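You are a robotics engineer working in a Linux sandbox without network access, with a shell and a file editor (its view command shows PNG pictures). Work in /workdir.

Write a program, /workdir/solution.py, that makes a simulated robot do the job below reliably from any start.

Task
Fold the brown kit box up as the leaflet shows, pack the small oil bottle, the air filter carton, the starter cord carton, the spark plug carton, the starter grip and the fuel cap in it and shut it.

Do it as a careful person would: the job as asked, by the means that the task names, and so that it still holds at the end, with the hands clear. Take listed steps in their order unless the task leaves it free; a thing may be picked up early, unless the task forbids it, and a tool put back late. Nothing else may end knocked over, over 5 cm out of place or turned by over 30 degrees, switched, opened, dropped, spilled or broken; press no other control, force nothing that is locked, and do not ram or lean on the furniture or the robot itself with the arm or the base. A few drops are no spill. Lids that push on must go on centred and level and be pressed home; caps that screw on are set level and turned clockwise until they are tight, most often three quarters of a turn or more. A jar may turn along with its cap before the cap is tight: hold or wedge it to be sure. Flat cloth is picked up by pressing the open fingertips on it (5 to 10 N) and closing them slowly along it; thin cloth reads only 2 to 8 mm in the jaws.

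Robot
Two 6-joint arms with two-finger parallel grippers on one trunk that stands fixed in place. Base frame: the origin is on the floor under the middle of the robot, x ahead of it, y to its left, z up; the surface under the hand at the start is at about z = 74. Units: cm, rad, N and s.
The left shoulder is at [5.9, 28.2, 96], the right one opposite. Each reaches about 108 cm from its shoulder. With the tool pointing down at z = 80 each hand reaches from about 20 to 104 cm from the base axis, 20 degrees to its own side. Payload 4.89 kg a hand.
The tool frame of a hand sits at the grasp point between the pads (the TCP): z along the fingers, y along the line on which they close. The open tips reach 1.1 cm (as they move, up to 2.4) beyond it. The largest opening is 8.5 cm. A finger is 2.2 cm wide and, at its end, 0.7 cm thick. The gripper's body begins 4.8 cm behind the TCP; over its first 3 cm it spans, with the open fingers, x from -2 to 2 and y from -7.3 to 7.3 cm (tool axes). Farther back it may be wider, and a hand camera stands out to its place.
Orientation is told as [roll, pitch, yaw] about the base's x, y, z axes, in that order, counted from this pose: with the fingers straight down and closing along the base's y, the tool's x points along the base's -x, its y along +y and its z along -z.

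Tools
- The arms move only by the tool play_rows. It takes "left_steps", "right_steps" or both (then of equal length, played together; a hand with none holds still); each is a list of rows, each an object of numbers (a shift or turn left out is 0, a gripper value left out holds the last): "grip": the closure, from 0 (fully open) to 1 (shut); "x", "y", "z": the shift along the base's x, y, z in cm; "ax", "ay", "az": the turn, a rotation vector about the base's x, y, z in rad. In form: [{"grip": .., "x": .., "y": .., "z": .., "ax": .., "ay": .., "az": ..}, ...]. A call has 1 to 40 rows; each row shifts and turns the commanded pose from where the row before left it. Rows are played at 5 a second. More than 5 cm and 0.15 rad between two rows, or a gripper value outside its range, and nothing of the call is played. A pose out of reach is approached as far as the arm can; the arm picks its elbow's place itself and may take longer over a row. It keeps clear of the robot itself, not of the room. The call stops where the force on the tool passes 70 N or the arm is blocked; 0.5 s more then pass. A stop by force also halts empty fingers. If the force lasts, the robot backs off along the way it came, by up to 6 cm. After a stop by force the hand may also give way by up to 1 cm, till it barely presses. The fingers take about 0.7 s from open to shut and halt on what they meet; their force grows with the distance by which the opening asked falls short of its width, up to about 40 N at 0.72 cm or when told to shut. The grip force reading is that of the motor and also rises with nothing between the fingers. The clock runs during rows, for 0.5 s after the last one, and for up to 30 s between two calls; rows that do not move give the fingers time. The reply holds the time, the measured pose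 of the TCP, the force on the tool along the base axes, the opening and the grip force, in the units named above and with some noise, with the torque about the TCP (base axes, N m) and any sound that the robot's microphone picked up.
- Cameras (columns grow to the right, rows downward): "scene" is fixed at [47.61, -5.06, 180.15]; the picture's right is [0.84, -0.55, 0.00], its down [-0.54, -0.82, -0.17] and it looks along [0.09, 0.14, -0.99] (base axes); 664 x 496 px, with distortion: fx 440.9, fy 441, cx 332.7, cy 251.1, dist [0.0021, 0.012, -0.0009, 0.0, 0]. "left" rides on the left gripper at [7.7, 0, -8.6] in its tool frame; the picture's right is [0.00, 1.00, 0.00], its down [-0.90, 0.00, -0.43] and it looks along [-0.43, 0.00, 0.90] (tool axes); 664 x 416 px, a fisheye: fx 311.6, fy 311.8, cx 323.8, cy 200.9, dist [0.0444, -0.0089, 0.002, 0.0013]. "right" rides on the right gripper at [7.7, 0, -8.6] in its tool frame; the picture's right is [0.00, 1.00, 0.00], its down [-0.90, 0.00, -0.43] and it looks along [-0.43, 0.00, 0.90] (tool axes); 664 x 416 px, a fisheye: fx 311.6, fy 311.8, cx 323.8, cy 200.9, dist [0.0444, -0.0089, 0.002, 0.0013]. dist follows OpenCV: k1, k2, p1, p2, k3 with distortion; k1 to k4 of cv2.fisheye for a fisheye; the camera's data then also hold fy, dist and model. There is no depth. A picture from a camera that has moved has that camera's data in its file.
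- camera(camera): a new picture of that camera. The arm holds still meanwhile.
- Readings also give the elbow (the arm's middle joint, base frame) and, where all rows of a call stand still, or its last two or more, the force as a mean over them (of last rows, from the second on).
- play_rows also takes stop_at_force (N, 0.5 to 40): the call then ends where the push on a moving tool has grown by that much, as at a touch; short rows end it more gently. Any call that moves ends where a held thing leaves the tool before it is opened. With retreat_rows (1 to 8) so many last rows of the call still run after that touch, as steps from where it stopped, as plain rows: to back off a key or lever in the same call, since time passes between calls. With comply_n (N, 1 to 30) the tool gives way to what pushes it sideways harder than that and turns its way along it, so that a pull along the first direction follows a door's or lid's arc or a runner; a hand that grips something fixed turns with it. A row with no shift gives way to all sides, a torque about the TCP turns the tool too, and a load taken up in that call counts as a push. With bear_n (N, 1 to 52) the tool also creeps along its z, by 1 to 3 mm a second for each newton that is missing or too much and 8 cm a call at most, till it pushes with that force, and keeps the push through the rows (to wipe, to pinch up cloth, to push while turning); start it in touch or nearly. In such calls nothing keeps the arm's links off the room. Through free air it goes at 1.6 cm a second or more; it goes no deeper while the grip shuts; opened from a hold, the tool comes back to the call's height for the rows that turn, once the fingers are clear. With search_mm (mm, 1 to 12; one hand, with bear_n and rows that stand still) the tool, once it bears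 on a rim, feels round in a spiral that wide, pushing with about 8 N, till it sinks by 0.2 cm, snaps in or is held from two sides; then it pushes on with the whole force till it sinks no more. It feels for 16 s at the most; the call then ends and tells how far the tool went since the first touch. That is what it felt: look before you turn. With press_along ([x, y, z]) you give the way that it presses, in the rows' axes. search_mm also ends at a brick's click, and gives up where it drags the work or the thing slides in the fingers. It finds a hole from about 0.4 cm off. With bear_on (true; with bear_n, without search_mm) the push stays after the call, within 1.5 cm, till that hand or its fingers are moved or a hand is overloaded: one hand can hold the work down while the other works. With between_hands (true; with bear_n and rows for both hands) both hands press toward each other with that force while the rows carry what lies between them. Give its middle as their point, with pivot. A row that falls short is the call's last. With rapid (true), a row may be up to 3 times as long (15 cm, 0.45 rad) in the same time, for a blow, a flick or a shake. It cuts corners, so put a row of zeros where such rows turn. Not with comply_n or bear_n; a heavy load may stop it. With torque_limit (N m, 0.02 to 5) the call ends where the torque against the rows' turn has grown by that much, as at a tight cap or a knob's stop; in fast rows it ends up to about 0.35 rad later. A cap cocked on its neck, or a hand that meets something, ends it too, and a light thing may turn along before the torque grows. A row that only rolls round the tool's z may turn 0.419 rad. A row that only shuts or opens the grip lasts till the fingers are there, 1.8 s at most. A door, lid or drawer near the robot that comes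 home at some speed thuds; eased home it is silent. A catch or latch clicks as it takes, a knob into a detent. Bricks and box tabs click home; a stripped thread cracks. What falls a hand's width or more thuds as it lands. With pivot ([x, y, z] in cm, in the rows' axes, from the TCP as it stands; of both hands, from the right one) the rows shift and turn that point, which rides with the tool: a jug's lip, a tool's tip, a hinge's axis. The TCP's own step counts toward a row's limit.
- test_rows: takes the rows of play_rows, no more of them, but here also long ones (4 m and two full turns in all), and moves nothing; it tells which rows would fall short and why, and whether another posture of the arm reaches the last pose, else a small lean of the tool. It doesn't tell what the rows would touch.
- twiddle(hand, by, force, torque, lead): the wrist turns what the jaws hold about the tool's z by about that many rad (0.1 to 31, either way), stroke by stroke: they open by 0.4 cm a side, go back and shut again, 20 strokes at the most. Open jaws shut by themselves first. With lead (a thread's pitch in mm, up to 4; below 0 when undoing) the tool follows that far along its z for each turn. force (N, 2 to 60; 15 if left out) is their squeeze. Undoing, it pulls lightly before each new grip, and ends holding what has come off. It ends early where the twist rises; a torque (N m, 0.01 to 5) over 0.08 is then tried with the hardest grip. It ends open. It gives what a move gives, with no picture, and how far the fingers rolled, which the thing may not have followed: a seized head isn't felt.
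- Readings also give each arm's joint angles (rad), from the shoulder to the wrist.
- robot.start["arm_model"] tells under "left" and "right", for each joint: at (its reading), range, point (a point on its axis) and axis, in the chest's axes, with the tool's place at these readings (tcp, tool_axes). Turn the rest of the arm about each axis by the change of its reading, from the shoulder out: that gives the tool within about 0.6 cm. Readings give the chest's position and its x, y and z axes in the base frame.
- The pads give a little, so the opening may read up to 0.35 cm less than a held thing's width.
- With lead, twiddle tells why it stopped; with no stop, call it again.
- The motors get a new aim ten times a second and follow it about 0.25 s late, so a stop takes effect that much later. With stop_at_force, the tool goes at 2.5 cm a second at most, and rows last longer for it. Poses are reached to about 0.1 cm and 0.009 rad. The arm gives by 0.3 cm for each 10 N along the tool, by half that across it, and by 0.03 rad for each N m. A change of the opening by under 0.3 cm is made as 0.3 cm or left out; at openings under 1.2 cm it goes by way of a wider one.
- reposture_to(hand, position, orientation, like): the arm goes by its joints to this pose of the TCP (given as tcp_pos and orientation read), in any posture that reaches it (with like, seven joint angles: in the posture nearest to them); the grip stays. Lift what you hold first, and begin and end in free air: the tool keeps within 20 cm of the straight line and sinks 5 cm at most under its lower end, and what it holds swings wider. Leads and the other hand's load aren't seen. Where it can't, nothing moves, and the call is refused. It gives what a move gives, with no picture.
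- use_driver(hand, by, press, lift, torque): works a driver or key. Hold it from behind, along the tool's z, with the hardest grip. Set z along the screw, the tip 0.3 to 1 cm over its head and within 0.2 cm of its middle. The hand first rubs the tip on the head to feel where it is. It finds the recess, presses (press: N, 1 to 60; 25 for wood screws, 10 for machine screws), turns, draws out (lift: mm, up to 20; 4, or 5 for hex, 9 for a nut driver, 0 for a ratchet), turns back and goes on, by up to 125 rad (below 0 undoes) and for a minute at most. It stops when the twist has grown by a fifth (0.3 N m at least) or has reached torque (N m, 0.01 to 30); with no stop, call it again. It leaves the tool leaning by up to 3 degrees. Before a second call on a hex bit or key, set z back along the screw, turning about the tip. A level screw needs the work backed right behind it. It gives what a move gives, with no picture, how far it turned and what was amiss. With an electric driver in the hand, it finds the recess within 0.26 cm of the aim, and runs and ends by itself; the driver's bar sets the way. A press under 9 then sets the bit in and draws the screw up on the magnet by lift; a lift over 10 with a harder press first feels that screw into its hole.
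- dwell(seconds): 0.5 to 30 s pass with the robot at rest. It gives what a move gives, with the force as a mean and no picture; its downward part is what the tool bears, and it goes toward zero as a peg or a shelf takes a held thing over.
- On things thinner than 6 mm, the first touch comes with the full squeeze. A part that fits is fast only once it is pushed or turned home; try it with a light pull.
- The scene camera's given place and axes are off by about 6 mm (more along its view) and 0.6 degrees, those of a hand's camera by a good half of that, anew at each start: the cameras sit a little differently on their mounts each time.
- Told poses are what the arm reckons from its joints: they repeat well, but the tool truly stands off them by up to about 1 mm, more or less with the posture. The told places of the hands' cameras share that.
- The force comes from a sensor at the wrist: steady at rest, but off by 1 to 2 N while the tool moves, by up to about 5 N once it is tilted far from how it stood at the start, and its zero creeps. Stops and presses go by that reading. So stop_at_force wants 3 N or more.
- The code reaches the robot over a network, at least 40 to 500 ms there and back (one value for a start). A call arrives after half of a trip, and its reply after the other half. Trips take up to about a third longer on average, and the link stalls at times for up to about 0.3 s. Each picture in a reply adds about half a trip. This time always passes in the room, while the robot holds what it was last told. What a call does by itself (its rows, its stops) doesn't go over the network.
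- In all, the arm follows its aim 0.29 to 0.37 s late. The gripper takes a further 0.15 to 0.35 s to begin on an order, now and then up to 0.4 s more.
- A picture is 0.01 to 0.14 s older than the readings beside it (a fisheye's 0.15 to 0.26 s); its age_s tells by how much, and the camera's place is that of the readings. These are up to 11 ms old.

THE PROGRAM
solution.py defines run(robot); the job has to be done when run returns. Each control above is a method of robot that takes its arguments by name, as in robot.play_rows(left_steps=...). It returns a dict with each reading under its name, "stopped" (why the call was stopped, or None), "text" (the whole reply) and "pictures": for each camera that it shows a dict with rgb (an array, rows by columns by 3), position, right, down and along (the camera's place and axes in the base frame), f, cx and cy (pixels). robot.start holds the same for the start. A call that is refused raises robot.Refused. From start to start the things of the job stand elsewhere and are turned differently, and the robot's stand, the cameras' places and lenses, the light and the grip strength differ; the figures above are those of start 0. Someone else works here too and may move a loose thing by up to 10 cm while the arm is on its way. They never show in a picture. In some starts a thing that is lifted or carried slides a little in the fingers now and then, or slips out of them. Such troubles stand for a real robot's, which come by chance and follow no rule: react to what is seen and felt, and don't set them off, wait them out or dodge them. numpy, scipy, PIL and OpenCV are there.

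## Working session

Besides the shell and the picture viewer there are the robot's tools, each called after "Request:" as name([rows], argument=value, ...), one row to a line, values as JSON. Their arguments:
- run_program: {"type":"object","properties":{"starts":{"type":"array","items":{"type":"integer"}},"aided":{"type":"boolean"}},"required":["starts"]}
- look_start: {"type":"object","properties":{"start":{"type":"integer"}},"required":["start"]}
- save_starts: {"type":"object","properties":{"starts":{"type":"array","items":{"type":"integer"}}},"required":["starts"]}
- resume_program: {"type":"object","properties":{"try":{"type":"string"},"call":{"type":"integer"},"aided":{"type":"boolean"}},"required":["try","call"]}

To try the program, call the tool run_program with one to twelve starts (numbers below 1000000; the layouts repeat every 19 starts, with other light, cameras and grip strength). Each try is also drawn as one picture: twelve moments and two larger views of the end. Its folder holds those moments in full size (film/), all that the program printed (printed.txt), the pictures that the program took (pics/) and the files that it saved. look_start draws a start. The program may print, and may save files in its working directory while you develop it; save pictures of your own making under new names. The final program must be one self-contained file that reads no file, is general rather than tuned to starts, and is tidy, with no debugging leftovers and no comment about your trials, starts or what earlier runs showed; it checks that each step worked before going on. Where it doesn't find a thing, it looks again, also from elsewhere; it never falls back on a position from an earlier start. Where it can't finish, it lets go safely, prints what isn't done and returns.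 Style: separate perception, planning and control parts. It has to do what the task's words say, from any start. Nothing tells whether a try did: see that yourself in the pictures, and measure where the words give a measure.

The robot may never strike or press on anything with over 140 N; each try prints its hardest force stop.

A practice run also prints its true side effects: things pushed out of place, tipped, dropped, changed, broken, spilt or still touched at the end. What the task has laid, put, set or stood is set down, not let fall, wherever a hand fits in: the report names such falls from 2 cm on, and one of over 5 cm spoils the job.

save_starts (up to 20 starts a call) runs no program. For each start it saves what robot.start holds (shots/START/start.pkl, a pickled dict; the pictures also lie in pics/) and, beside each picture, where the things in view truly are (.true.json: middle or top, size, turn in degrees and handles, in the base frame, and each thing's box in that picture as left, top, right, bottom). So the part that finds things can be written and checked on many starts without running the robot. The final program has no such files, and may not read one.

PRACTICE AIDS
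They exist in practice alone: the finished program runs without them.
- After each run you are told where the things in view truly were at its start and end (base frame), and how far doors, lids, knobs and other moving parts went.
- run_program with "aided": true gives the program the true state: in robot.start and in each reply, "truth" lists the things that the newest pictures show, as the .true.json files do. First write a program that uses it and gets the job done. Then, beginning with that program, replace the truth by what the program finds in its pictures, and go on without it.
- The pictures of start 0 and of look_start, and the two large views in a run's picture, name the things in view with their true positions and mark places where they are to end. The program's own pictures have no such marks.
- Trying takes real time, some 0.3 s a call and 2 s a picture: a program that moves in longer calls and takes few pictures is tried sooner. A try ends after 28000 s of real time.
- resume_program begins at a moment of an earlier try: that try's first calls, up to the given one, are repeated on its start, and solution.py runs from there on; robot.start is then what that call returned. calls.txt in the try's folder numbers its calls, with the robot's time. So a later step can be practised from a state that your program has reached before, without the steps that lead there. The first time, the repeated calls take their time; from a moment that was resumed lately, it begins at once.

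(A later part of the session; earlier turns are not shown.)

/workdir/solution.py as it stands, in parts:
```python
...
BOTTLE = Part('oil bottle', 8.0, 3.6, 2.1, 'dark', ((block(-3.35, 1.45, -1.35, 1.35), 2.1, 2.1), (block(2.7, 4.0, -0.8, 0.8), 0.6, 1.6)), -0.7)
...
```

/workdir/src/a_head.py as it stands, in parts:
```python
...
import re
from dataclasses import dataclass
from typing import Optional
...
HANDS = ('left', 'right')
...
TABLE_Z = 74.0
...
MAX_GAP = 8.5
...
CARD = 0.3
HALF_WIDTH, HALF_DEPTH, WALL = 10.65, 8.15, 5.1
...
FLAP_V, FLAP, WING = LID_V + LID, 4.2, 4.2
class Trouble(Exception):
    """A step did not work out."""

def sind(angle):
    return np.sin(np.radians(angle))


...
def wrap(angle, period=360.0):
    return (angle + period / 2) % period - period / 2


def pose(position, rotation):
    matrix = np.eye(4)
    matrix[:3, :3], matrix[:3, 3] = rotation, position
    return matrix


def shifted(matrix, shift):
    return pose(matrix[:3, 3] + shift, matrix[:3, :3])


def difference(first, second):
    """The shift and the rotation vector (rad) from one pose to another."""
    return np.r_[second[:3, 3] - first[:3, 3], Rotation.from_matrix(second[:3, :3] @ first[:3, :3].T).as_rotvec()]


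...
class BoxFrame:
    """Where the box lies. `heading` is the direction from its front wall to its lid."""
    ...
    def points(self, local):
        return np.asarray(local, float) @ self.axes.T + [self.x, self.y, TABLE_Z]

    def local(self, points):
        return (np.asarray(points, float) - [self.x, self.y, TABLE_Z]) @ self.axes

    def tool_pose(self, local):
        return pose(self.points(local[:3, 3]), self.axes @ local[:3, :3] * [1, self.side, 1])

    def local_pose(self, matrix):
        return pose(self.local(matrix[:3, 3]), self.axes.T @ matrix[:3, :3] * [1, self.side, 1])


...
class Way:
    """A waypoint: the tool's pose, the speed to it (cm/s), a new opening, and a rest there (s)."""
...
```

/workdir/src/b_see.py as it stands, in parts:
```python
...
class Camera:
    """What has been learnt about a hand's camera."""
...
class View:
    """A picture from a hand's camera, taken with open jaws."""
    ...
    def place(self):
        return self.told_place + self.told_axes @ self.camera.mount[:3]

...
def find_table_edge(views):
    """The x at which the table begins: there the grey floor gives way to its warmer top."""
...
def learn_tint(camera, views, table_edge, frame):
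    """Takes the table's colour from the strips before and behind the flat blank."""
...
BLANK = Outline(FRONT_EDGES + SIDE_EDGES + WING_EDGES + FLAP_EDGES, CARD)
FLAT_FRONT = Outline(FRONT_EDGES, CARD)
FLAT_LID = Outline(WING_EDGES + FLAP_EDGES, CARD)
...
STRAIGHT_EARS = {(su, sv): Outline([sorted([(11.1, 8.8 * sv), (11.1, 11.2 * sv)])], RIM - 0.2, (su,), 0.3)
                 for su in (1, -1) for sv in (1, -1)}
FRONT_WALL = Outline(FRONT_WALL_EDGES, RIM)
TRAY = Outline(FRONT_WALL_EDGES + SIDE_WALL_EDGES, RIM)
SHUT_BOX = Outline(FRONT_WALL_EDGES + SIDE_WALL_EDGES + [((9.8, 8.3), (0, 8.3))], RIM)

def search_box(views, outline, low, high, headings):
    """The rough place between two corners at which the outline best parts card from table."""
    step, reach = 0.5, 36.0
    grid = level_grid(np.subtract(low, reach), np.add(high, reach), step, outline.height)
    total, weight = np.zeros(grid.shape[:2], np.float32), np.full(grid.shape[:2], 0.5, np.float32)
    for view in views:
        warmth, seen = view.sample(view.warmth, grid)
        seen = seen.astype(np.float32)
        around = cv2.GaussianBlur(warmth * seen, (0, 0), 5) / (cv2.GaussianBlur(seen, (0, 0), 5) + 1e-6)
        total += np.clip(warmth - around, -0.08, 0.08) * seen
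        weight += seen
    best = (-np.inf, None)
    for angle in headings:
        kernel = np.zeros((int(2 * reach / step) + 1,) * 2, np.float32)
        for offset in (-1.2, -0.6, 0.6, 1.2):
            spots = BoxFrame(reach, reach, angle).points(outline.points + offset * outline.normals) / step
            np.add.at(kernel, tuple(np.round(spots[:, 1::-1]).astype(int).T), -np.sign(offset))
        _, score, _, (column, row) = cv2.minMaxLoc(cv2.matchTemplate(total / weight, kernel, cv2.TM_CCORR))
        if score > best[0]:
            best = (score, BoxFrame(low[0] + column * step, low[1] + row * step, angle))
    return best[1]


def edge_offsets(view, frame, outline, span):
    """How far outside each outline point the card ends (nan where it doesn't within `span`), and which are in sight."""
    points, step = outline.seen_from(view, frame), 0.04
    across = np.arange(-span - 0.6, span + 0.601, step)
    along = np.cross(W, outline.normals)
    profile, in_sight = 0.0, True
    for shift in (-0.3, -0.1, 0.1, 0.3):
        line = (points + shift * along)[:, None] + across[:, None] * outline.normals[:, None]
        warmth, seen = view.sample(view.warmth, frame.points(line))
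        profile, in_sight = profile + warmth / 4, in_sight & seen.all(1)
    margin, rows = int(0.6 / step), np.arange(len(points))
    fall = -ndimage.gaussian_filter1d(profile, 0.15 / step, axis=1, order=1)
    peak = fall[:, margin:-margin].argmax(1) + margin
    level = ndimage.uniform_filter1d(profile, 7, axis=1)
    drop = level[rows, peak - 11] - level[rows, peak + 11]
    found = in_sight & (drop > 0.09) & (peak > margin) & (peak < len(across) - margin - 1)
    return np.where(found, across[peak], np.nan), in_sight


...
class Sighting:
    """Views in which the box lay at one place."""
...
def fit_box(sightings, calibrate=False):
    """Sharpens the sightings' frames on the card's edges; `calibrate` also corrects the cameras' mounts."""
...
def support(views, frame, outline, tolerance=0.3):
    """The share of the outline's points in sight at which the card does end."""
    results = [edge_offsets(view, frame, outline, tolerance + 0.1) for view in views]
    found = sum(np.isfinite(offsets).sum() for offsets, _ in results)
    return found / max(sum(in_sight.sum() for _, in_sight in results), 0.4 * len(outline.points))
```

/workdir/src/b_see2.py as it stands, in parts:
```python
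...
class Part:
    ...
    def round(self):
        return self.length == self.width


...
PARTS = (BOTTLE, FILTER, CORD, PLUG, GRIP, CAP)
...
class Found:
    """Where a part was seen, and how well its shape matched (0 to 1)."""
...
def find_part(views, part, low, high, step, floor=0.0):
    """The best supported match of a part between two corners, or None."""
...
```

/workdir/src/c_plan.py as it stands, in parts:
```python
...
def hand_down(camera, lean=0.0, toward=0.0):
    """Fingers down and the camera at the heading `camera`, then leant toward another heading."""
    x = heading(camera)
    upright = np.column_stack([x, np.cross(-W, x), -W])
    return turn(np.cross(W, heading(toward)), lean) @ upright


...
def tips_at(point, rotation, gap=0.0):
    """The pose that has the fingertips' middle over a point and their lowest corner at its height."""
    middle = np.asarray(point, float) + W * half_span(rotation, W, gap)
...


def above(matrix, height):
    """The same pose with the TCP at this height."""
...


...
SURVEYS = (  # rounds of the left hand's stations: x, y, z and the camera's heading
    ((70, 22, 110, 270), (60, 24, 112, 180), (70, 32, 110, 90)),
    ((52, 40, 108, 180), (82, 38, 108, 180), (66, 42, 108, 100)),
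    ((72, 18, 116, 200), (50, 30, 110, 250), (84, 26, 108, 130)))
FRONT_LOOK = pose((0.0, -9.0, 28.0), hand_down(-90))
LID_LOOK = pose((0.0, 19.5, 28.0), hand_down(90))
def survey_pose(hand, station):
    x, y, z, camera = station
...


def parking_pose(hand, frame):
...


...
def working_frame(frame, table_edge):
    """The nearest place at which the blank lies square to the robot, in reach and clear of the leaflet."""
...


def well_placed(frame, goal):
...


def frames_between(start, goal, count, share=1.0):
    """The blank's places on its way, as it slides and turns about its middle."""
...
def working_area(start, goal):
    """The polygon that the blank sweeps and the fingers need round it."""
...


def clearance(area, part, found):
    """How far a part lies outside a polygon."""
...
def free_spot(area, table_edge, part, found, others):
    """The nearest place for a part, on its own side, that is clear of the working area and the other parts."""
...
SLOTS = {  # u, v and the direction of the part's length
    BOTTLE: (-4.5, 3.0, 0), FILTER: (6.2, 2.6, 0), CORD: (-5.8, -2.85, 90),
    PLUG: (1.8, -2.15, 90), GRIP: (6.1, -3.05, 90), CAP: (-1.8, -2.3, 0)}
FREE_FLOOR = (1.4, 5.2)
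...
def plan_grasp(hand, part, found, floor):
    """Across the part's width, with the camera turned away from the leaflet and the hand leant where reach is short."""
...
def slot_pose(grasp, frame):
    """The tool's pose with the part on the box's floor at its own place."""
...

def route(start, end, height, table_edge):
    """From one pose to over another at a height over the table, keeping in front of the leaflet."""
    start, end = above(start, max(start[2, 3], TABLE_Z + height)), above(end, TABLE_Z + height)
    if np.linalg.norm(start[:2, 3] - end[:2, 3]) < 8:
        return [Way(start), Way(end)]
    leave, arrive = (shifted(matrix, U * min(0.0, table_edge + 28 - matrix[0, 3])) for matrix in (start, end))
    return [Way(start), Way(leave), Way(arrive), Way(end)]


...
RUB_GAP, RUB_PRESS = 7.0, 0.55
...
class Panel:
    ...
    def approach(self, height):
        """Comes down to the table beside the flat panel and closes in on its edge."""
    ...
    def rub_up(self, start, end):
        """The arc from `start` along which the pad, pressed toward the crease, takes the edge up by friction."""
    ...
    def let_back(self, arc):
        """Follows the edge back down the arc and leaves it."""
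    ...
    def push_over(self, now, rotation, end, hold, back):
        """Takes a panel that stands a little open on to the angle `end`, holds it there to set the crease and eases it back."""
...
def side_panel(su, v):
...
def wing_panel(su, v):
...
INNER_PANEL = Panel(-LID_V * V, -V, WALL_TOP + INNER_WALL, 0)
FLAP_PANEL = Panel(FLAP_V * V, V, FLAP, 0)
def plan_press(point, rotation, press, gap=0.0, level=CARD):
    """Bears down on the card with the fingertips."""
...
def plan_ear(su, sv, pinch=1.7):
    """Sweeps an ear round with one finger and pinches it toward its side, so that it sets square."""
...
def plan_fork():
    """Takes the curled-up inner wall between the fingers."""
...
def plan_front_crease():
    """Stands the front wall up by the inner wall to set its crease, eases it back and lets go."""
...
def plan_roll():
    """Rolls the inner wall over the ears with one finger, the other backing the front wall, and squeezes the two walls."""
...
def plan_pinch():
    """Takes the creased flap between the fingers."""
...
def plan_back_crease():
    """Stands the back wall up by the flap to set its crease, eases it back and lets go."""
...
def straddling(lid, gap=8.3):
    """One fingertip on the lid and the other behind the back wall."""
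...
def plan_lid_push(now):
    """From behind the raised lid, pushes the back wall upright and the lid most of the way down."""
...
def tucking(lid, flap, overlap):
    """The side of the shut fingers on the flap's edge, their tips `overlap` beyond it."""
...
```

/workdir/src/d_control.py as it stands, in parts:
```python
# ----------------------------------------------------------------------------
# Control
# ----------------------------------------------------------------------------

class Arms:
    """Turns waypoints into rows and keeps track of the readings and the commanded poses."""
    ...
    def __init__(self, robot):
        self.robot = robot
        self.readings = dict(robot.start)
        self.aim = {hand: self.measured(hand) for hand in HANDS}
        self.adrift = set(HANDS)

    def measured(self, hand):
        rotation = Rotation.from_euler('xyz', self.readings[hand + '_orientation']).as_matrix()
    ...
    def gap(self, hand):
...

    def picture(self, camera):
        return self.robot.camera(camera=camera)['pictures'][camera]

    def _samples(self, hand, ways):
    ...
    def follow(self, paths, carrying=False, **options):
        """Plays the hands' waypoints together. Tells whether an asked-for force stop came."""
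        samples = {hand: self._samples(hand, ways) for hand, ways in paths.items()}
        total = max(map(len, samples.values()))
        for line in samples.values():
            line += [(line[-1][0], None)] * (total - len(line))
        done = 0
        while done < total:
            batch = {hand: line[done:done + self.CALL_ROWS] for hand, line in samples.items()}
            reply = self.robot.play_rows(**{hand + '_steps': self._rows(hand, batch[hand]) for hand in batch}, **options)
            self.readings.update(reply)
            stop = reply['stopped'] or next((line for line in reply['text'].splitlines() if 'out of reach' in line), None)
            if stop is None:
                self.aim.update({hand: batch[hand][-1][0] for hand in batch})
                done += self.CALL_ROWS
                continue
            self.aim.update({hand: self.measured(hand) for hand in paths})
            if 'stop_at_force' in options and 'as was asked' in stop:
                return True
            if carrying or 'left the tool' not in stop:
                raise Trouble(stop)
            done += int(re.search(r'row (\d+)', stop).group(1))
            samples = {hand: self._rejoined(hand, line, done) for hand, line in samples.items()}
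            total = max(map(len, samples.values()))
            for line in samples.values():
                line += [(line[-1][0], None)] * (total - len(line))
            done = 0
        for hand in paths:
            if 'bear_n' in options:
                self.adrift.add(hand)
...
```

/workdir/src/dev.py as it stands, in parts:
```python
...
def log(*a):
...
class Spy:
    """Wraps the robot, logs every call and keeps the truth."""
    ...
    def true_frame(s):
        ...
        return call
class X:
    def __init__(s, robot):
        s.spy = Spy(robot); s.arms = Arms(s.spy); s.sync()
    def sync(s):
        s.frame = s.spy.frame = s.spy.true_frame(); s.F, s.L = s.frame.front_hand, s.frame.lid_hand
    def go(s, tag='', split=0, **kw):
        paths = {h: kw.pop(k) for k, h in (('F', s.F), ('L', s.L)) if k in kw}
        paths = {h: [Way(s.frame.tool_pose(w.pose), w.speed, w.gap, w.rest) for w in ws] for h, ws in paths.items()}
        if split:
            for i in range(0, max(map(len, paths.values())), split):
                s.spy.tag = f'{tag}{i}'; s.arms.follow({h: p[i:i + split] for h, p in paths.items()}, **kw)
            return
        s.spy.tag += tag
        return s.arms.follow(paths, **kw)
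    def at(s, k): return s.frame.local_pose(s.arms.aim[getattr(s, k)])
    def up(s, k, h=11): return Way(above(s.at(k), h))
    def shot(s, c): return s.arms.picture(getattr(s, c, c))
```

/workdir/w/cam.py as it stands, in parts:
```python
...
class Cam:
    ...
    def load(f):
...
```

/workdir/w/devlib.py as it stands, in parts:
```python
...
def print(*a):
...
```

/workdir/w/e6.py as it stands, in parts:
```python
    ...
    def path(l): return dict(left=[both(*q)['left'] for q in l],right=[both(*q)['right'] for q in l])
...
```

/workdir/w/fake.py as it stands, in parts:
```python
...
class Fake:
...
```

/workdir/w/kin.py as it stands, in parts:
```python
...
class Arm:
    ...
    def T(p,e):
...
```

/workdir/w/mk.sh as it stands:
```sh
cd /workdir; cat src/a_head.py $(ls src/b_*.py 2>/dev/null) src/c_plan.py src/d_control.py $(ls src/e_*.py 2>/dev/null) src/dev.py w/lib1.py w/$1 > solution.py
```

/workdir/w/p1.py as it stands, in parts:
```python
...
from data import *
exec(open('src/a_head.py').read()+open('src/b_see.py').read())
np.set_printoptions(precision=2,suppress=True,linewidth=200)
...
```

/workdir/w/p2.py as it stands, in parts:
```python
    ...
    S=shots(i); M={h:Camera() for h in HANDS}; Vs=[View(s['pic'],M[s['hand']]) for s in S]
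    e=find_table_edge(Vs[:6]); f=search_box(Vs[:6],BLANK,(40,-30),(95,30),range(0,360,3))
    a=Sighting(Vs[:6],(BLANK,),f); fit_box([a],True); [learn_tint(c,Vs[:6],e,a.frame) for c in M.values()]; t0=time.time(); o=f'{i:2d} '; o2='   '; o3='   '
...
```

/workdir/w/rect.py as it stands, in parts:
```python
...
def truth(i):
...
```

```bash
cd /workdir && python - <<'E'
s=open('src/d_control.py').read()
s=s.replace("# Control\n","# Control: the arms\n")
s=s.replace('''        self.adrift = set(HANDS)
''','''        self.adrift = set(HANDS)
        self.clicks = 0
''')
s=s.replace('''    def picture(self, camera):
        return self.robot.camera(camera=camera)['pictures'][camera]
''','''    def picture(self, hand):
        """A picture from a hand's camera, once the hand has come to rest."""
        for _ in range(4):
            before = self.measured(hand)
            reply = self.robot.camera(camera=hand)
            self.readings.update(reply)
            if np.linalg.norm(difference(before, self.measured(hand))[:3]) < 0.04:
                break
        return reply['pictures'][hand]
''')
s=s.replace('''            self.readings.update(reply)
            stop =''','''            self.readings.update(reply)
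            self.clicks += sum(line.count('click') for line in reply['text'].splitlines() if line.startswith('heard'))
            stop =''')
s=s.replace('''            if carrying or 'left the tool' not in stop:
                raise Trouble(stop)
''','''            if 'left the tool' not in stop:
                raise Trouble(stop)
            if carrying:
                raise Slip(stop)
''')
open('src/d_control.py','w').write(s)
s=open('src/a_head.py').read()
s=s.replace('''def sind(''','''class Slip(Trouble):
    """What was carried has left the fingers."""


def sind(''',1)
open('src/a_head.py','w').write(s)
E
cat > src/e_job.py <<'E'


# ----------------------------------------------------------------------------
# Control: keeping track of the box and the parts
# ----------------------------------------------------------------------------

class Bench:
    """The arms at the table, and what is known of where things lie."""

    def __init__(self, robot):
        self.arms = Arms(robot)
        self.cameras = {hand: Camera() for hand in HANDS}
        self.table_edge = self.frame = self.first_sighting = None
        self.parts = {}

    @property
    def front(self):
        return self.frame.front_hand

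    @property
    def lid(self):
        return self.frame.lid_hand

    def move(self, paths, **options):
        """Plays waypoints that are given in the box frame."""
        return self.arms.follow({hand: [replace(way, pose=self.frame.tool_pose(way.pose)) for way in ways]
                                 for hand, ways in paths.items()}, **options)

    def at(self, hand):
        return self.frame.local_pose(self.arms.aim[hand])

    def raised(self, hand, height=11.0):
        """A waypoint in the box frame straight above the hand, at this height at least."""
        return Way(above(self.at(hand), max(height, self.at(hand)[2, 3])))

    def view(self, hand):
        return View(self.arms.picture(hand), self.cameras[hand])

    def look_round(self, stations, hands=HANDS):
        """Views of the whole table from high above it."""
        self.arms.follow({hand: [Way(above(self.arms.aim[hand], max(self.arms.aim[hand][2, 3], TABLE_Z + 22)))] for hand in hands})
        views = []
        for station in stations:
            self.arms.follow({hand: [Way(survey_pose(hand, station), gap=MAX_GAP, rest=0.6)] for hand in hands})
            views += [self.view(hand) for hand in hands]
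        return views

    def survey(self):
        """Finds the table's edge, the flat blank and the parts, and learns the cameras' mounts."""
        views = []
        for stations in SURVEYS:
            views += self.look_round(stations)
            if self.frame is None and not self._find_blank(views):
                continue
            self._note_parts(views, [part for part in PARTS if part not in self.parts])
            if len(self.parts) == len(PARTS):
                break
        if self.frame is None:
            raise Trouble('the flat box was not found')

    def _find_blank(self, views):
        self.table_edge = find_table_edge(views)
        if self.table_edge is None:
            return False
        rough = search_box(views, BLANK, (self.table_edge + 5, -30), (self.table_edge + 40, 30), range(0, 360, 3))
        sighting = Sighting(list(views), (BLANK,), rough)
        fit_box([sighting], calibrate=True)
        if support(views, sighting.frame, BLANK) < 0.6:
            return False
        self.frame, self.first_sighting = sighting.frame, sighting
        for camera in self.cameras.values():
            learn_tint(camera, views, self.table_edge, self.frame)
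        return True

    def _note_parts(self, views, parts):
        for part in parts:
            found = find_part(views, part, (self.table_edge, -62), (self.table_edge + 65, 62), 0.16)
            if found is not None:
                self.parts[part] = found

    def search_part(self, part):
        """Looks for a part that isn't where it was, from one round of stations after another."""
        self.parts.pop(part, None)
        for stations in SURVEYS:
            self._note_parts(self.look_round(stations), [part])
            if part in self.parts:
                return
        raise Trouble(f'the {part.name} was not found')

    def look(self, *hands, shift=(0.0, 0.0, 0.0)):
        """Views of the box from its two ends."""
        stations = {self.front: FRONT_LOOK, self.lid: LID_LOOK}
        self.move({hand: [self.raised(hand), Way(shifted(stations[hand], np.array(shift)), gap=MAX_GAP, rest=0.6)] for hand in hands})
        return [self.view(hand) for hand in hands]

    def sharpen(self, views, *outlines):
        """Corrects the box's place on the edges in these views. Tells whether they bear it out."""
        sighting = Sighting(views, outlines, self.frame)
        fit_box([sighting])
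        if min(support(views, sighting.frame, outline) for outline in outlines) < 0.6:
            return False
        self.frame = sighting.frame
        return True

    def locate_box(self, *outlines):
        """Finds the box with both hands, also where it isn't where it was. Returns the views."""
        for shift in ((0.0, 0.0, 0.0), (0.0, 0.0, 0.0), (3.0, 0.0, 8.0), (-4.0, 0.0, 8.0)):
            views, known = self.look(*HANDS, shift=shift), self.frame
            found = self.sharpen(views, *outlines)
            if not found:
                middle = np.array([known.x, known.y])
                self.frame = search_box(views, outlines, middle - 15, middle + 15, known.heading + np.arange(-36, 37, 3))
                found = self.sharpen(views, *outlines)
            if not found:
                self.frame = known
            elif np.hypot(self.frame.x - known.x, self.frame.y - known.y) < 5.0:
                return views
        raise Trouble('the box was not found again')


# ----------------------------------------------------------------------------
# Control: handling the parts
# ----------------------------------------------------------------------------

class Packer:
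    """Moves the parts out of the way and into the box."""
    TRIES = 4

    def __init__(self, bench):
        self.bench, self.arms = bench, bench.arms
        self.holding = None

    def clear_working_area(self):
        """Sets aside the parts that lie where the blank or the fingers have to go."""
        bench = self.bench
        area = working_area(bench.frame, working_frame(bench.frame, bench.table_edge))
        for part in PARTS:
            for _ in range(self.TRIES):
                if part not in bench.parts or clearance(area, part, bench.parts[part]) > 1.5:
                    break
                self._attempt(lambda: self._set_aside(self._take(part), area))
            else:
                raise Trouble(f'the {part.name} stays in the way')

    def pack(self):
        """Puts each part at its place in the tray."""
        self.bench.locate_box(FLAT_LID, TRAY)
        for part in PARTS:
            if not any(self._attempt(lambda: self._pack(part)) for _ in range(self.TRIES)):
                raise Trouble(f'the {part.name} is not packed')

    def _attempt(self, step):
        """Runs a step; after a slip the hand opens and rises, ready to look for the part."""
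        try:
            return step()
        except Slip:
            hand, self.holding = self.holding.hand, None
            self.bench.move({hand: [self.bench.raised(hand, 14.0)]})
            return False

    def _pack(self, part):
        bench = self.bench
        grasp = self._take(part)
        if not grasp.upright:
            self._set_aside(grasp, working_area(bench.frame, bench.frame))
            return False
        self._set_down(grasp, slot_pose(grasp, bench.frame), 11.0)
        u, v, direction = SLOTS[part]
        slot = bench.frame.points([u, v, 0.0])[:2]
        views = bench.look(grasp.hand)
        found = find_part(views, part, slot - 4, slot + 4, 0.1, CARD)
        bench.sharpen(views, FLAT_LID if grasp.hand == bench.lid else TRAY)
        bench.parts[part] = found or Found(*slot, bench.frame.heading + 90 + direction, 0.0)
        return found is not None and is_packed(part, found, bench.frame)

    def _set_aside(self, grasp, area):
        bench = self.bench
        found = bench.parts[grasp.part]
        spot = free_spot(area, bench.table_edge, grasp.part, found, [other for other in bench.parts.values() if other is not found])
        self._set_down(grasp, shifted(grasp.pose, np.r_[spot.xy - found.xy, -grasp.floor]), 7.0)
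        bench.parts[grasp.part] = spot

    def _hover(self, grasp):
        """Parks the other hand and brings this one over a part."""
        bench, other = self.bench, next(hand for hand in HANDS if hand != grasp.hand)
        self.arms.follow({other: route(self.arms.aim[other], parking_pose(other, bench.frame), 24.0, bench.table_edge)})
        ways = route(self.arms.aim[grasp.hand], grasp.hover, 14.0, bench.table_edge)
        self.arms.follow({grasp.hand: [replace(ways[0], gap=MAX_GAP)] + ways[1:] + [Way(grasp.hover, rest=0.6)]})

    def _plan(self, part):
        found = self.bench.parts[part]
        return plan_grasp('left' if found.y > self.bench.frame.y else 'right', part, found, floor_under(found, self.bench.frame))

    def _sight(self, part):
        """Looks at a part from right above it until it lies as it was expected to. Returns its grasp."""
        bench = self.bench
        for _ in range(2 * self.TRIES):
            if part not in bench.parts:
                bench.search_part(part)
            expected, grasp = bench.parts[part], self._plan(part)
            self._hover(grasp)
            found = find_part([bench.view(grasp.hand)], part, expected.xy - 12, expected.xy + 12, 0.08, grasp.floor)
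            if found is None:
                del bench.parts[part]
                continue
            bench.parts[part] = found
            better = self._plan(part)
            step = difference(grasp.pose, better.pose)
            if better.hand == grasp.hand and np.linalg.norm(step[:3]) < 2.0 and np.linalg.norm(step[3:]) < 0.4:
                return better
        raise Trouble(f'the {part.name} could not be made out')

    def _take(self, part):
        """Grips a part where it lies."""
        for _ in range(self.TRIES):
            grasp = self._sight(part)
            hand, over = grasp.hand, shifted(grasp.pose, W * (part.height + 0.5))
            self.arms.follow({hand: [Way(shifted(over, W * 3), gap=part.width + 1.6, rest=0.4), Way(over, 12)]})
            if not self.arms.follow({hand: [Way(grasp.pose, 2.5)]}, stop_at_force=5.0):
                self.arms.follow({hand: [Way(grasp.pose, gap=part.width - 0.7, rest=1.0)]})
                if abs(self.arms.gap(hand) - part.width + 0.1) < 0.35:
                    self.holding = grasp
                    return grasp
            self.arms.follow({hand: [Way(self.arms.aim[hand], gap=max(self.arms.gap(hand), part.width) + 1.0, rest=0.6), Way(grasp.hover, 10)]})
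        raise Trouble(f'the {part.name} could not be gripped')

    def _set_down(self, grasp, target, height):
        """Carries the held part to a pose, lowers it by feel and lets go."""
        hand = grasp.hand
        ways = route(self.arms.aim[hand], target, height, self.bench.table_edge)
        self.arms.follow({hand: [replace(way, speed=14.0) for way in ways]}, carrying=True)
        INHAND(self, grasp)
        self.arms.follow({hand: [Way(shifted(target, W * 3.0), 10)]}, carrying=True)
        self.arms.follow({hand: [Way(shifted(target, W * 0.4), 2.5), Way(shifted(target, -W * 0.05), 1.0)]}, carrying=True, stop_at_force=4.0)
        self.arms.follow({hand: [Way(self.arms.aim[hand], gap=grasp.part.width + 0.7, rest=0.8)]})
        self.holding = None
        self.arms.follow({hand: [Way(shifted(self.arms.aim[hand], W * 3), 8), Way(above(self.arms.aim[hand], TABLE_Z + 12))]})


# ----------------------------------------------------------------------------
# Control: folding the box
# ----------------------------------------------------------------------------

class Folder:
    """Folds the box. One hand holds the card down while the other works."""
    TRIES = 3

    def __init__(self, bench):
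        self.bench, self.arms = bench, bench.arms

    def square_blank(self):
        """Slides the blank under both hands' fingertips to its working place."""
        bench = self.bench
        goal = working_frame(bench.frame, bench.table_edge)
        for _ in range(2 * self.TRIES):
            self._slide(goal)
            views = bench.locate_box(BLANK)
            if well_placed(bench.frame, goal):
                sighting = Sighting(views, (BLANK,), bench.frame)
                fit_box([bench.first_sighting, sighting], calibrate=True)
                bench.frame = sighting.frame
                return
        raise Trouble('the blank could not be slid to a working place')

    def _slide(self, goal):
        bench, rotation = self.bench, hand_down(0, 8, 0)
        bench.move({hand: [bench.raised(hand, 16.0)] + plan_press((0, v), rotation, 0.45, MAX_GAP) for hand, v in ((bench.front, -9), (bench.lid, 23))})
        pressing = {hand: bench.at(hand) for hand in HANDS}
        longest = max(np.linalg.norm(goal.points(matrix[:3, 3]) - bench.frame.points(matrix[:3, 3])) for matrix in pressing.values())
        frames = frames_between(bench.frame, goal, int(longest / 0.9) + 2, 1.13)
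        self.arms.follow({hand: [Way(frame.tool_pose(matrix)) for frame in frames] for hand, matrix in pressing.items()})
        bench.frame = goal

    def _hold(self, hand, point, rotation, press=1.6, level=CARD):
        self.bench.move({hand: [self.bench.raised(hand)] + plan_press(point, rotation, press, level=level)})
        if self.arms.force(hand)[2] < 10 * press:
            raise Trouble('the hand that should hold the box down meets nothing')

    def _lift_edge(self, hand, panel, press=15.0, end=56):
        """Rubs a flat panel's edge up with one pad, so that it stays a little open."""
        bench = self.bench
        for height in (10.0, 4.0, 4.0):
            bench.move({hand: panel.approach(height)})
            bench.move({hand: [Way(bench.at(hand), rest=1.2)]}, bear_n=press, press_along=(bench.frame.axes @ -panel.out).tolist())
            arc = panel.rub_up(bench.at(hand), end)
            bench.move({hand: arc})
            loaded = self.arms.force(hand)
            bench.move({hand: panel.let_back(arc)})
            if np.linalg.norm(loaded - self.arms.force(hand)) > 2.0:
                return
        raise Trouble('a panel could not be lifted off the table')

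    def _fold_over(self, panel, rotation, end, hold, back):
        self.bench.move({self.bench.lid: panel.push_over(self.bench.at(self.bench.lid), rotation, end, hold, back)})

    def fold_sides(self):
        """Stands both side walls up."""
        bench = self.bench
        self._hold(bench.front, (0, -1), hand_down(0, 40, -90))
        bench.sharpen(bench.look(bench.lid), BLANK)
        for su in (1, -1):
            bench.move({bench.lid: [Way(tips_at((0, 6, 9), hand_down(90, 18, 90)))]})
            self._lift_edge(bench.lid, side_panel(su, 1.5))
            self._fold_over(side_panel(su, 2.3), hand_down(90, 18, 90), 165, 4.0, 75)
        bench.move({bench.lid: [Way(tips_at((0, 8, 11), hand_down(90, 18, 90)))]})

    def fold_ears(self):
        """Turns the back ears in, then the front ones."""
        bench = self.bench
        self._fold_ears(bench.lid, 1, FLAT_LID)
        bench.move({bench.front: [bench.raised(bench.front, 12.0), Way(tips_at((0, -16, 16), hand_down(-90)))]})
        self._hold(bench.lid, (0, 2.3), hand_down(90, 26, 90))
        self._fold_ears(bench.front, -1, FLAT_FRONT)

    def _fold_ears(self, hand, sv, outline):
        bench = self.bench
        views = bench.look(hand)
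        bench.sharpen(views, outline)
        DBG('ears before', [round(support(views, bench.frame, STRAIGHT_EARS[su, sv], 0.7), 2) for su in (1, -1)])
        sides = (-1, 1)
        for _ in range(self.TRIES):
            for su in sides:
                bench.move({hand: plan_ear(su, sv)})
            views = bench.look(hand)
            bench.sharpen(views, outline)
            DBG('ears after', [round(support(views, bench.frame, STRAIGHT_EARS[su, sv], 0.7), 2) for su in (1, -1)])
            sides = []
            if not sides:
                return
        raise Trouble('an ear is not folded in')

    def fold_front(self):
        """Rolls the front wall over the ears and presses its tabs home."""
        bench, hand = self.bench, self.bench.front
        self._lift_edge(hand, INNER_PANEL, end=88)
        bench.move({hand: [bench.raised(hand, 10.0)] + plan_fork()})
        bench.move({hand: plan_front_crease()})
        bench.move({hand: plan_roll()})
        for _ in range(6):
            if self.arms.gap(hand) < 1.1:
                break
            bench.move({hand: [Way(bench.at(hand), rest=0.6)]})
        bench.move({hand: [Way(bench.at(hand), rest=0.6), Way(bench.at(hand), gap=3.0, rest=1.0), bench.raised(hand, 12.0)]})
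        clicks = self.arms.clicks
        bench.move({hand: plan_press((0, -7.8), hand_down(0), 0.3, level=5.5)})
        for force in (20, 35):
            bench.move({hand: [Way(bench.at(hand), rest=1.6)]}, bear_n=force)
        views = bench.look(hand)
        DBG('front', self.arms.clicks - clicks, round(support(views, bench.frame, FRONT_WALL, 0.4), 2), round(support(views, bench.frame, TRAY, 0.4), 2))
        if not bench.sharpen(views, TRAY):
            raise Trouble('the front wall is not locked')

    def crease_lid(self):
        """Stands the lid's two wings and its flap up while the lid lies flat."""
        bench, hand = self.bench, self.bench.lid
        bench.locate_box(FLAT_LID, TRAY)
        bench.move({hand: [Way(pose((0, 31, 24), hand_down(90)))]})
        self._hold(bench.front, (0, 19.9), hand_down(0, 40, -90))
        for su, end in ((1, 178), (-1, 172)):
            bench.move({hand: [Way(tips_at((0, 28.5, 9), hand_down(90, 18, 90)))]})
            self._lift_edge(hand, wing_panel(su, 23.5))
            self._fold_over(wing_panel(su, 24), hand_down(90, 18, 90), end, 4.0, 80)
        bench.move({hand: [Way(tips_at((-4, 31, 10), hand_down(45))), Way(tips_at((0, 33, 10), hand_down(0)), gap=RUB_GAP)]})
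        self._hold(bench.front, (0, 17), hand_down(0, 40, -90), 1.7)
        self._lift_edge(hand, FLAP_PANEL, press=18.0)
        self._fold_over(FLAP_PANEL, hand_down(0, 8, 90), 112, 1.0, 50)

    def raise_lid(self):
        """Sets the back wall's crease, so that wall and lid stand off the table."""
        bench, hand = self.bench, self.bench.lid
        self._hold(bench.front, FREE_FLOOR, hand_down(0, 32, -90), 1.3)
        bench.move({hand: plan_pinch()})
        if self.arms.gap(hand) < 0.12:
            raise Trouble('the flap is not between the fingers')
        bench.move({hand: plan_back_crease()})

    def shut_lid(self):
        """One hand lowers the lid while the other tucks its flap in behind the front wall."""
        bench, front, lid = self.bench, self.bench.front, self.bench.lid
        bench.move({lid: [Way(shifted(bench.at(lid), V * 6))]})
        bench.sharpen(bench.look(front), TRAY)
        self._hold(front, (0, -7.6), hand_down(0, 55, -90), 0.6, 5.4)
        bench.move({lid: plan_lid_push(shifted(bench.at(lid), -V * 6))})
        bench.move({front: [Way(shifted(bench.at(front), W * 1.5 - V), 8), Way(shifted(tucking(62, 50, 2.5), -V * 4))]})
        bench.move({front: [Way(shifted(tucking(66, 50, 1.3), -V * 2))], lid: [Way(straddling(68), 3)]})
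        bench.move({front: [Way(tucking(66, flap, 1.3), 5) for flap in (50, 62, 74, 86, 98, 110)]})
        for angle in (74, 79, 83):
            bench.move({front: [Way(shifted(tucking(66, 110, 1.3), -0.15 * (V + W)), 2.5)], lid: [Way(straddling(angle), 1.5)]})
        bench.move({front: [Way(shifted(bench.at(front), W * 0.5 - V * 2), 4), Way(tips_at((0, -10, 9), hand_down(0, 55, -90)))]})
        bench.move({lid: [Way(straddling(angle), 3) for angle in (87, 92)]})
        bench.move({front: plan_press((0, -6.6), hand_down(0, 55, -90), 0.6, level=5.4)[1:]})
        bench.move({front: [bench.raised(front, 16.0)],
                    lid: [Way(shifted(bench.at(lid), 1.5 * (V + W)), 6), Way(shifted(bench.at(lid), V * 6 + W * 10))]})
        views = bench.locate_box(SHUT_BOX)
        DBG('shut', [round(support([view], bench.frame, SHUT_BOX), 2) for view in views])


def run(robot):
    """Folds the tray, packs it and shuts it, step by step; a step that can't be finished ends the job."""
    bench = Bench(robot)
    packer, folder = Packer(bench), Folder(bench)
    steps = [('finding the box and the parts', bench.survey),
             ('making room', packer.clear_working_area),
             ('squaring the blank', folder.square_blank),
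             ('folding the sides', folder.fold_sides),
             ('folding the ears', folder.fold_ears),
             ('folding the front wall', folder.fold_front),
             ('packing', packer.pack),
             ('creasing the wings and the flap', folder.crease_lid),
             ('raising the lid', folder.raise_lid),
             ('shutting the lid', folder.shut_lid)]
    for index, (_, step) in enumerate(steps):
        try:
            step()
        except (Trouble, robot.Refused) as trouble:
            print(f"Stopped because {trouble}. Not done: {', '.join(name for name, _ in steps[index:])}.")
            return
    print('The box is folded, packed and shut.')
E
python - <<'E'
s=open('/workdir/src/a_head.py').read()
s=s.replace("from dataclasses import dataclass","from dataclasses import dataclass, replace")
open('/workdir/src/a_head.py','w').write(s)
s=open('/workdir/src/b_see.py').read()
old=s[s.index('def search_box'):s.index('def edge_offsets')]
new=old.replace("def search_box(views, outline,","def search_box(views, outlines,").replace("at which the outline best parts","at which the outlines best part").replace("step, outline.height)","step, outlines[0].height)")
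new=new.replace("""    best = (-np.inf, None)
""","""    points, normals = np.vstack([outline.points for outline in outlines]), np.vstack([outline.normals for outline in outlines])
    best = (-np.inf, None)
""").replace("outline.points + offset * outline.normals","points + offset * normals")
s=s.replace(old,new); open('/workdir/src/b_see.py','w').write(s)
s=open('/workdir/src/e_job.py').read()
s=s.replace("search_box(views, BLANK,","search_box(views, (BLANK,),"); open('/workdir/src/e_job.py','w').write(s)
s=open('/workdir/src/c_plan.py').read()
s=s.replace('''def route(''','''def floor_under(found, frame):
    """The height of what a part lies on: card within the box's bottom and lid, else the table."""
    u, v, _ = frame.local(np.r_[found.xy, TABLE_Z])
    return CARD if abs(u) < HALF_WIDTH and -HALF_DEPTH < v < FLAP_V + FLAP else 0.0


def is_packed(part, found, frame):
    """Whether a part lies at its place, within the play that its neighbours leave."""
    u, v, direction = SLOTS[part]
    askew = 0.0 if part.round else wrap(found.heading - frame.heading - 90 - direction, 180)
    return np.linalg.norm(frame.local(np.r_[found.xy, TABLE_Z])[:2] - (u, v)) < 1.2 and abs(askew) < 15


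def route(''')
open('/workdir/src/c_plan.py','w').write(s)
for f in ('p1','p2'):
    s=open(f'/workdir/w/{f}.py').read().replace(",BLANK,(",",(BLANK,),("); open(f'/workdir/w/{f}.py','w').write(s)
E
```

```text
(no output)
```

```bash
cd /workdir && python - <<'E'
s=open('src/dev.py').read()
s=s[:s.index('class X:')]
s+='''
import pickle, traceback
SPY = None; BENCH = None; META = []
def DBG(*a): log('>>', *a)
def tname(p): return 'small oil bottle' if p is BOTTLE else p.name
def INHAND(packer, grasp):
    v = packer.bench.view(grasp.hand); t = SPY.truth[tname(grasp.part)]; T = packer.arms.measured(grasp.hand)
    DBG('inhand', grasp.part.name, (np.array(t['centre']) - T[:3, 3]) @ T[:3, :3], 'planned', round(grasp.offset, 1), 'tilt', t['tilt'])
def ferr():
    t = SPY.true_frame(); f = BENCH.frame
    return f'err({t.local([f.x, f.y, 74])[0]:.1f},{t.local([f.x, f.y, 74])[1]:.1f},{wrap(f.heading - t.heading):.1f})'
def _patch():
    B = Bench; view0, sharp0, init0 = B.view, B.sharpen, B.__init__
    def init(s, robot):
        global BENCH
        init0(s, robot); BENCH = s
        if RESUME:
            d = pickle.load(open(f'/workdir/runs/{RESUME[0]}/state_{RESUME[1]}.pkl', 'rb'))
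            s.frame = BoxFrame(*d['frame']); s.table_edge = d['edge']; s.parts = {p: Found(*d['parts'][p.name]) for p in PARTS if p.name in d['parts']}
            for h in HANDS: s.cameras[h].mount, s.cameras[h].tint = d['cams'][h]
            s.arms.aim = d['aim']; s.arms.adrift = d['adrift']; SPY.n = d['n']; SPY.frame = s.frame; SPY.truth = {**d['truth'], **SPY.truth}
    def view(s, hand):
        v = view0(s, hand)
        META.append(dict(n=SPY.n, hand=hand, step=SPY.step, by=[f.name for f in traceback.extract_stack()[-6:-1]], truth=dict(SPY.truth), tool=s.arms.measured(hand), gap=s.arms.gap(hand),
                         frame=s.frame and (s.frame.x, s.frame.y, s.frame.heading), mount=s.cameras[hand].mount, tint=s.cameras[hand].tint, edge=s.table_edge,
                         pic={k: w for k, w in SPY.lastr['pictures'][hand].items() if k != 'rgb'}, png=cv2.imencode('.png', np.asarray(SPY.lastr['pictures'][hand]['rgb']))[1]))
        pickle.dump(META[-1], open('meta.pkl', 'ab')); return v
    def sharpen(s, views, *o):
        r = sharp0(s, views, *o); SPY.frame = s.frame
        DBG('sharpen', r, ferr(), [round(float(support(views, s.frame, k)), 2) for k in o]); return r
    B.__init__, B.view, B.sharpen = init, view, sharpen
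    fp0 = find_part
    def fp(views, part, *a):
        f = fp0(views, part, *a); t = SPY.truth.get(tname(part))
        if len(views) == 1 or f is None:
            DBG('find', part.name, 'NONE' if f is None else '%.1f,%.1f,%d/%.2f' % (f.x - t['centre'][0], f.y - t['centre'][1], 0 if part.round else wrap(f.heading - t['yaw'], 180), f.match),
                t and (BENCH.frame.local(t['centre']), round(wrap(t['yaw'] - BENCH.frame.heading - 90, 180)), t['tilt']))
        return f
    globals()['find_part'] = fp
    def wrapstep(cls, name):
        f = getattr(cls, name)
        def g(s, *a):
            b = BENCH; SPY.step = name
            if RESUME and name == RESUME[1]: SPY.on = True
            if not SPY.on: return
            if b.frame:
                SPY.frame = b.frame
                pickle.dump(dict(frame=(b.frame.x, b.frame.y, b.frame.heading), edge=b.table_edge, parts={p.name: (k.x, k.y, k.heading, k.match) for p, k in b.parts.items()},
                                 cams={h: (c.mount, c.tint) for h, c in b.cameras.items()}, aim=b.arms.aim, adrift=b.arms.adrift, n=SPY.n, truth=SPY.truth), open(f'state_{name}.pkl', 'wb'))
            log('==', name, 'call', SPY.n, 't', round(b.arms.readings['t']), *([ferr()] if b.frame else []), ' '.join(f'{k}={v}' for k, v in SPY.last.items() if v and k != 'box'))
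            try: r = f(s, *a)
            except Exception as e:
                log('== FAIL', name, repr(e)[:300], ' '.join(f'{k}={v}' for k, v in SPY.last.items() if v)); raise
            if name == UNTIL:
                log('== STOP', ' '.join(f'{k}={v}' for k, v in SPY.last.items() if v)); raise Trouble('dev stop')
            return r
        setattr(cls, name, g)
    for cls, names in ((Bench, 'survey'), (Packer, 'clear_working_area pack'), (Folder, 'square_blank fold_sides fold_ears fold_front crease_lid raise_lid shut_lid')):
        for name in names.split(): wrapstep(cls, name)
_run = run
def run(robot):
    global SPY
    SPY = Spy(robot); SPY.on = not RESUME; SPY.step = ''; _patch()
    try: _run(SPY)
    except Exception: log('== CRASH', traceback.format_exc()); raise
    log('== END t', round(BENCH.arms.readings['t']), ' '.join(f'{k}={v}' for k, v in SPY.last.items() if v))
    if BENCH.frame and SPY.truth:
        f = SPY.true_frame(); log('== parts', *[f"{p.name.split()[-2][:4]}{f.local(SPY.truth[tname(p)]['centre']).round(1).tolist()}" for p in PARTS])
'''
open('src/dev.py','w').write(s)
E
cat > w/mk.sh <<'E'
# sh w/mk.sh "RESUME" "UNTIL"
cd /workdir; cat src/a_head.py src/b_*.py src/c_plan.py src/d_control.py src/e_*.py src/dev.py > solution.py; echo "RESUME=${1:-None}; UNTIL='${2}'" >> solution.py
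E
cat > w/fake2.py <<'E'
import sys,types,os; sys.path.insert(0,'/workdir/w')
from fake import *
os.chdir('/workdir')
src=''.join(open('src/'+f).read() for f in sorted(os.listdir('src')) if f[1]=='_')
for i in map(int,sys.argv[1:]):
    m=types.ModuleType('sol'); sys.modules['sol']=m; exec(src,m.__dict__); T=truth(i); f=Fake(i,False); b=T['brown kit box']; B=[]
    m.DBG=m.INHAND=lambda *a:None; m.View=lambda *a:None; m.fit_box=m.learn_tint=lambda *a,**k:None
    m.support=lambda v,fr,o,*a:0. if (o in m.STRAIGHT_EARS.values() and 'ears' in a) else 1.
    m.find_table_edge=lambda v:b['centre'][0]-21; m.search_box=lambda *a:m.BoxFrame(*b['centre'][:2],b['yaw']+90)
    i0=m.Bench.__init__
    def init(s,r): i0(s,r); B.append(s)
    m.Bench.__init__=init; m.is_packed=lambda *a:True
    def fp(v,p,*a):
        t=T['small oil bottle' if p is m.BOTTLE else p.name]; return B[0].parts.get(p) or m.Found(*t['centre'][:2],t['yaw'],1.)
    m.find_part=fp; rng=np.random.default_rng(0)
    m.Arms.force=lambda s,h:np.array([0,0,30+1000*rng.random()]); m.Arms.gap=lambda s,h:f.g[h]+.6 if f.g[h]>.1 else .5
    if os.environ.get('PATCH'): exec(os.environ['PATCH'])
    pr=f.play_rows; out=[]
    def play(**kw):
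        import traceback
        r=pr(**kw); c,e=f.worst[-1]; j7=max(abs(a.q[5]) for a in f.arm.values())
        if c<5 or e>.1 or j7>2.9: out.append('%s:c%.1f%s%s'%('/'.join(f'{k.name[-9:]}{k.lineno}' for k in traceback.extract_stack()[2:-1] if k.name not in('follow','move','<lambda>','<genexpr>','_attempt')),c,' reach%.1f'%e if e>.1 else '',' j7 %.2f'%j7 if j7>2.9 else ''))
        return r
    f.play_rows=play; m.print=lambda *a:out.append(a[0][:60]); m.run(f); print(i,'calls',f.n,'t',round(f.t),out,flush=True)
E
sh w/mk.sh; (python w/fake2.py 0 2 6 7 9 > /tmp/f1 2>&1 &) ; time python w/fake2.py 4 15 16 17 12; sleep 5; cat /tmp/f1
```

```text
4 calls 224 t 551 ['old_sides1332/lift_edge1312:c4.7', 'old_sides1332/lift_edge1313:c4.7', 'old_sides1332/lift_edge1315:c4.7', 'old_front1367:c3.5', 'old_front1372:c4.7', 'rease_lid1390/lift_edge1315:c4.4', 'rease_lid1390/lift_edge1315:c4.3', 'rease_lid1390/lift_edge1317:c4.9', 'rease_lid1394/lift_edge1315:c3.6', 'rease_lid1394/lift_edge1317:c4.6', 'raise_lid1404:c-0.4', 'raise_lid1404:c0.9', 'The box is folded, packed and shut.']
15 calls 202 t 509 ['old_sides1332/lift_edge1312:c4.7', 'old_sides1332/lift_edge1313:c4.7', 'old_sides1332/lift_edge1315:c4.7', 'old_front1367:c3.1', 'old_front1367:c4.6', 'old_front1372:c3.9', 'rease_lid1390/lift_edge1315:c4.7', 'rease_lid1390/lift_edge1312:c4.4', 'rease_lid1390/lift_edge1313:c4.4', 'rease_lid1390/lift_edge1315:c3.5', 'rease_lid1390/lift_edge1317:c4.3', 'rease_lid1394/lift_edge1315:c3.7', 'rease_lid1394/lift_edge1317:c4.8', 'raise_lid1404:c2.1', 'raise_lid1404:c3.5', 'The box is folded, packed and shut.']
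16 calls 213 t 526 ['old_sides1332/lift_edge1312:c4.7', 'old_sides1332/lift_edge1313:c4.7', 'old_sides1332/lift_edge1315:c4.7', 'old_sides1333/fold_over1323:c7.8 reach6.1', 'old_front1367:c3.2', 'old_front1367:c4.7', 'old_front1372:c4.0', 'pack1178/_pack1192/_take1245/_sight1230/_hover1217:c47.5 reach25.4', 'pack1178/_pack1192/_take1247:c61.6 reach16.7', 'pack1178/_pack1196/_set_down1260:c40.3 reach17.4', 'rease_lid1390/lift_edge1312:c4.7', 'rease_lid1390/lift_edge1313:c4.7', 'rease_lid1390/lift_edge1315:c3.9', 'rease_lid1390/lift_edge1317:c4.6', 'rease_lid1390/lift_edge1312:c4.8', 'rease_lid1390/lift_edge1313:c4.9', 'rease_lid1390/lift_edge1315:c3.1', 'rease_lid1390/lift_edge1317:c3.9', 'rease_lid1394/lift_edge1315:c3.8', 'rease_lid1394/lift_edge1317:c4.8', 'raise_lid1404:c0.3', 'raise_lid1404:c1.8', 'The box is folded, packed and shut.']
17 calls 213 t 525 ['old_sides1332/lift_edge1312:c4.7', 'old_sides1332/lift_edge1313:c4.7', 'old_sides1332/lift_edge1315:c4.7', 'old_front1367:c3.1', 'old_front1367:c4.6', 'old_front1372:c3.9', 'pack1178/_pack1192/_take1245/_sight1230/_hover1217:c40.6 reach5.6', 'rease_lid1390/lift_edge1315:c4.7', 'rease_lid1390/lift_edge1312:c4.6', 'rease_lid1390/lift_edge1313:c4.6', 'rease_lid1390/lift_edge1315:c3.1', 'rease_lid1390/lift_edge1317:c3.9', 'rease_lid1394/lift_edge1315:c4.0', 'rease_lid1394/lift_edge1317:c4.9', 'raise_lid1404:c0.8', 'raise_lid1404:c2.2', 'The box is folded, packed and shut.']
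12 calls 213 t 526 ['old_sides1332/lift_edge1312:c4.7', 'old_sides1332/lift_edge1313:c4.7', 'old_sides1332/lift_edge1315:c4.7', 'old_front1367:c3.2', 'old_front1367:c4.7', 'old_front1372:c4.0', 'rease_lid1390/lift_edge1312:c4.7', 'rease_lid1390/lift_edge1313:c4.7', 'rease_lid1390/lift_edge1315:c3.9', 'rease_lid1390/lift_edge1317:c4.6', 'rease_lid1390/lift_edge1312:c4.8', 'rease_lid1390/lift_edge1313:c4.9', 'rease_lid1390/lift_edge1315:c3.1', 'rease_lid1390/lift_edge1317:c3.9', 'rease_lid1394/lift_edge1315:c3.8', 'rease_lid1394/lift_edge1317:c4.8', 'raise_lid1404:c0.3', 'raise_lid1404:c1.8', 'The box is folded, packed and shut.']
0 calls 213 t 528 ['old_sides1332/lift_edge1312:c4.7', 'old_sides1332/lift_edge1313:c4.7', 'old_sides1332/lift_edge1315:c4.7', 'old_front1367:c3.2', 'old_front1367:c4.7', 'old_front1372:c4.0', 'rease_lid1390/lift_edge1312:c4.7', 'rease_lid1390/lift_edge1313:c4.7', 'rease_lid1390/lift_edge1315:c3.9', 'rease_lid1390/lift_edge1317:c4.6', 'rease_lid1390/lift_edge1312:c4.8', 'rease_lid1390/lift_edge1313:c4.9', 'rease_lid1390/lift_edge1315:c3.1', 'rease_lid1390/lift_edge1317:c3.9', 'rease_lid1394/lift_edge1315:c3.8', 'rease_lid1394/lift_edge1317:c4.8', 'raise_lid1404:c0.3', 'raise_lid1404:c1.8', 'The box is folded, packed and shut.']
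2 calls 202 t 508 ['old_sides1332/lift_edge1312:c4.7', 'old_sides1332/lift_edge1313:c4.7', 'old_sides1332/lift_edge1315:c4.7', 'old_front1367:c3.1', 'old_front1367:c4.6', 'old_front1372:c3.9', 'rease_lid1390/lift_edge1315:c4.7', 'rease_lid1390/lift_edge1312:c4.4', 'rease_lid1390/lift_edge1313:c4.4', 'rease_lid1390/lift_edge1315:c3.5', 'rease_lid1390/lift_edge1317:c4.3', 'rease_lid1394/lift_edge1315:c3.7', 'rease_lid1394/lift_edge1317:c4.8', 'raise_lid1404:c2.1', 'raise_lid1404:c3.5', 'The box is folded, packed and shut.']
6 calls 202 t 503 ['old_sides1332/lift_edge1312:c4.7', 'old_sides1332/lift_edge1313:c4.7', 'old_sides1332/lift_edge1315:c4.7', 'old_front1367:c3.1', 'old_front1367:c4.6', 'old_front1372:c3.9', 'rease_lid1390/lift_edge1315:c4.7', 'rease_lid1390/lift_edge1312:c4.4', 'rease_lid1390/lift_edge1313:c4.4', 'rease_lid1390/lift_edge1315:c3.5', 'rease_lid1390/lift_edge1317:c4.3', 'rease_lid1394/lift_edge1315:c3.7', 'rease_lid1394/lift_edge1317:c4.8', 'raise_lid1404:c2.1', 'raise_lid1404:c3.5', 'The box is folded, packed and shut.']
7 calls 224 t 542 ['old_sides1332/lift_edge1312:c4.7', 'old_sides1332/lift_edge1313:c4.7', 'old_sides1332/lift_edge1315:c4.7', 'old_front1367:c3.5', 'old_front1372:c4.7', 'rease_lid1390/lift_edge1315:c4.4', 'rease_lid1390/lift_edge1315:c4.3', 'rease_lid1390/lift_edge1317:c4.9', 'rease_lid1394/lift_edge1315:c3.6', 'rease_lid1394/lift_edge1317:c4.6', 'raise_lid1404:c-0.4', 'raise_lid1404:c0.9', 'The box is folded, packed and shut.']
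9 calls 213 t 528 ['old_sides1332/lift_edge1312:c4.7', 'old_sides1332/lift_edge1313:c4.7', 'old_sides1332/lift_edge1315:c4.7', 'old_sides1332/lift_edge1312:c7.3 reach8.1', 'old_sides1333/fold_over1323:c8.8 reach19.2', 'old_front1367:c3.1', 'old_front1367:c4.6', 'old_front1372:c3.9', 'pack1178/_pack1192/_take1245/_sight1230/_hover1217:c44.2 reach24.3', 'pack1178/_pack1192/_take1247:c78.1 reach15.3', 'pack1178/_pack1196/_set_down1260:c39.0 reach16.9', 'rease_lid1390/lift_edge1315:c4.7', 'rease_lid1390/lift_edge1312:c4.6', 'rease_lid1390/lift_edge1313:c4.6', 'rease_lid1390/lift_edge1315:c3.1', 'rease_lid1390/lift_edge1317:c3.9', 'rease_lid1394/lift_edge1315:c4.0', 'rease_lid1394/lift_edge1317:c4.9', 'raise_lid1404:c0.8', 'raise_lid1404:c2.2', 'The box is folded, packed and shut.']
real	0m13.035s
user	0m12.861s
sys	0m0.060s
```

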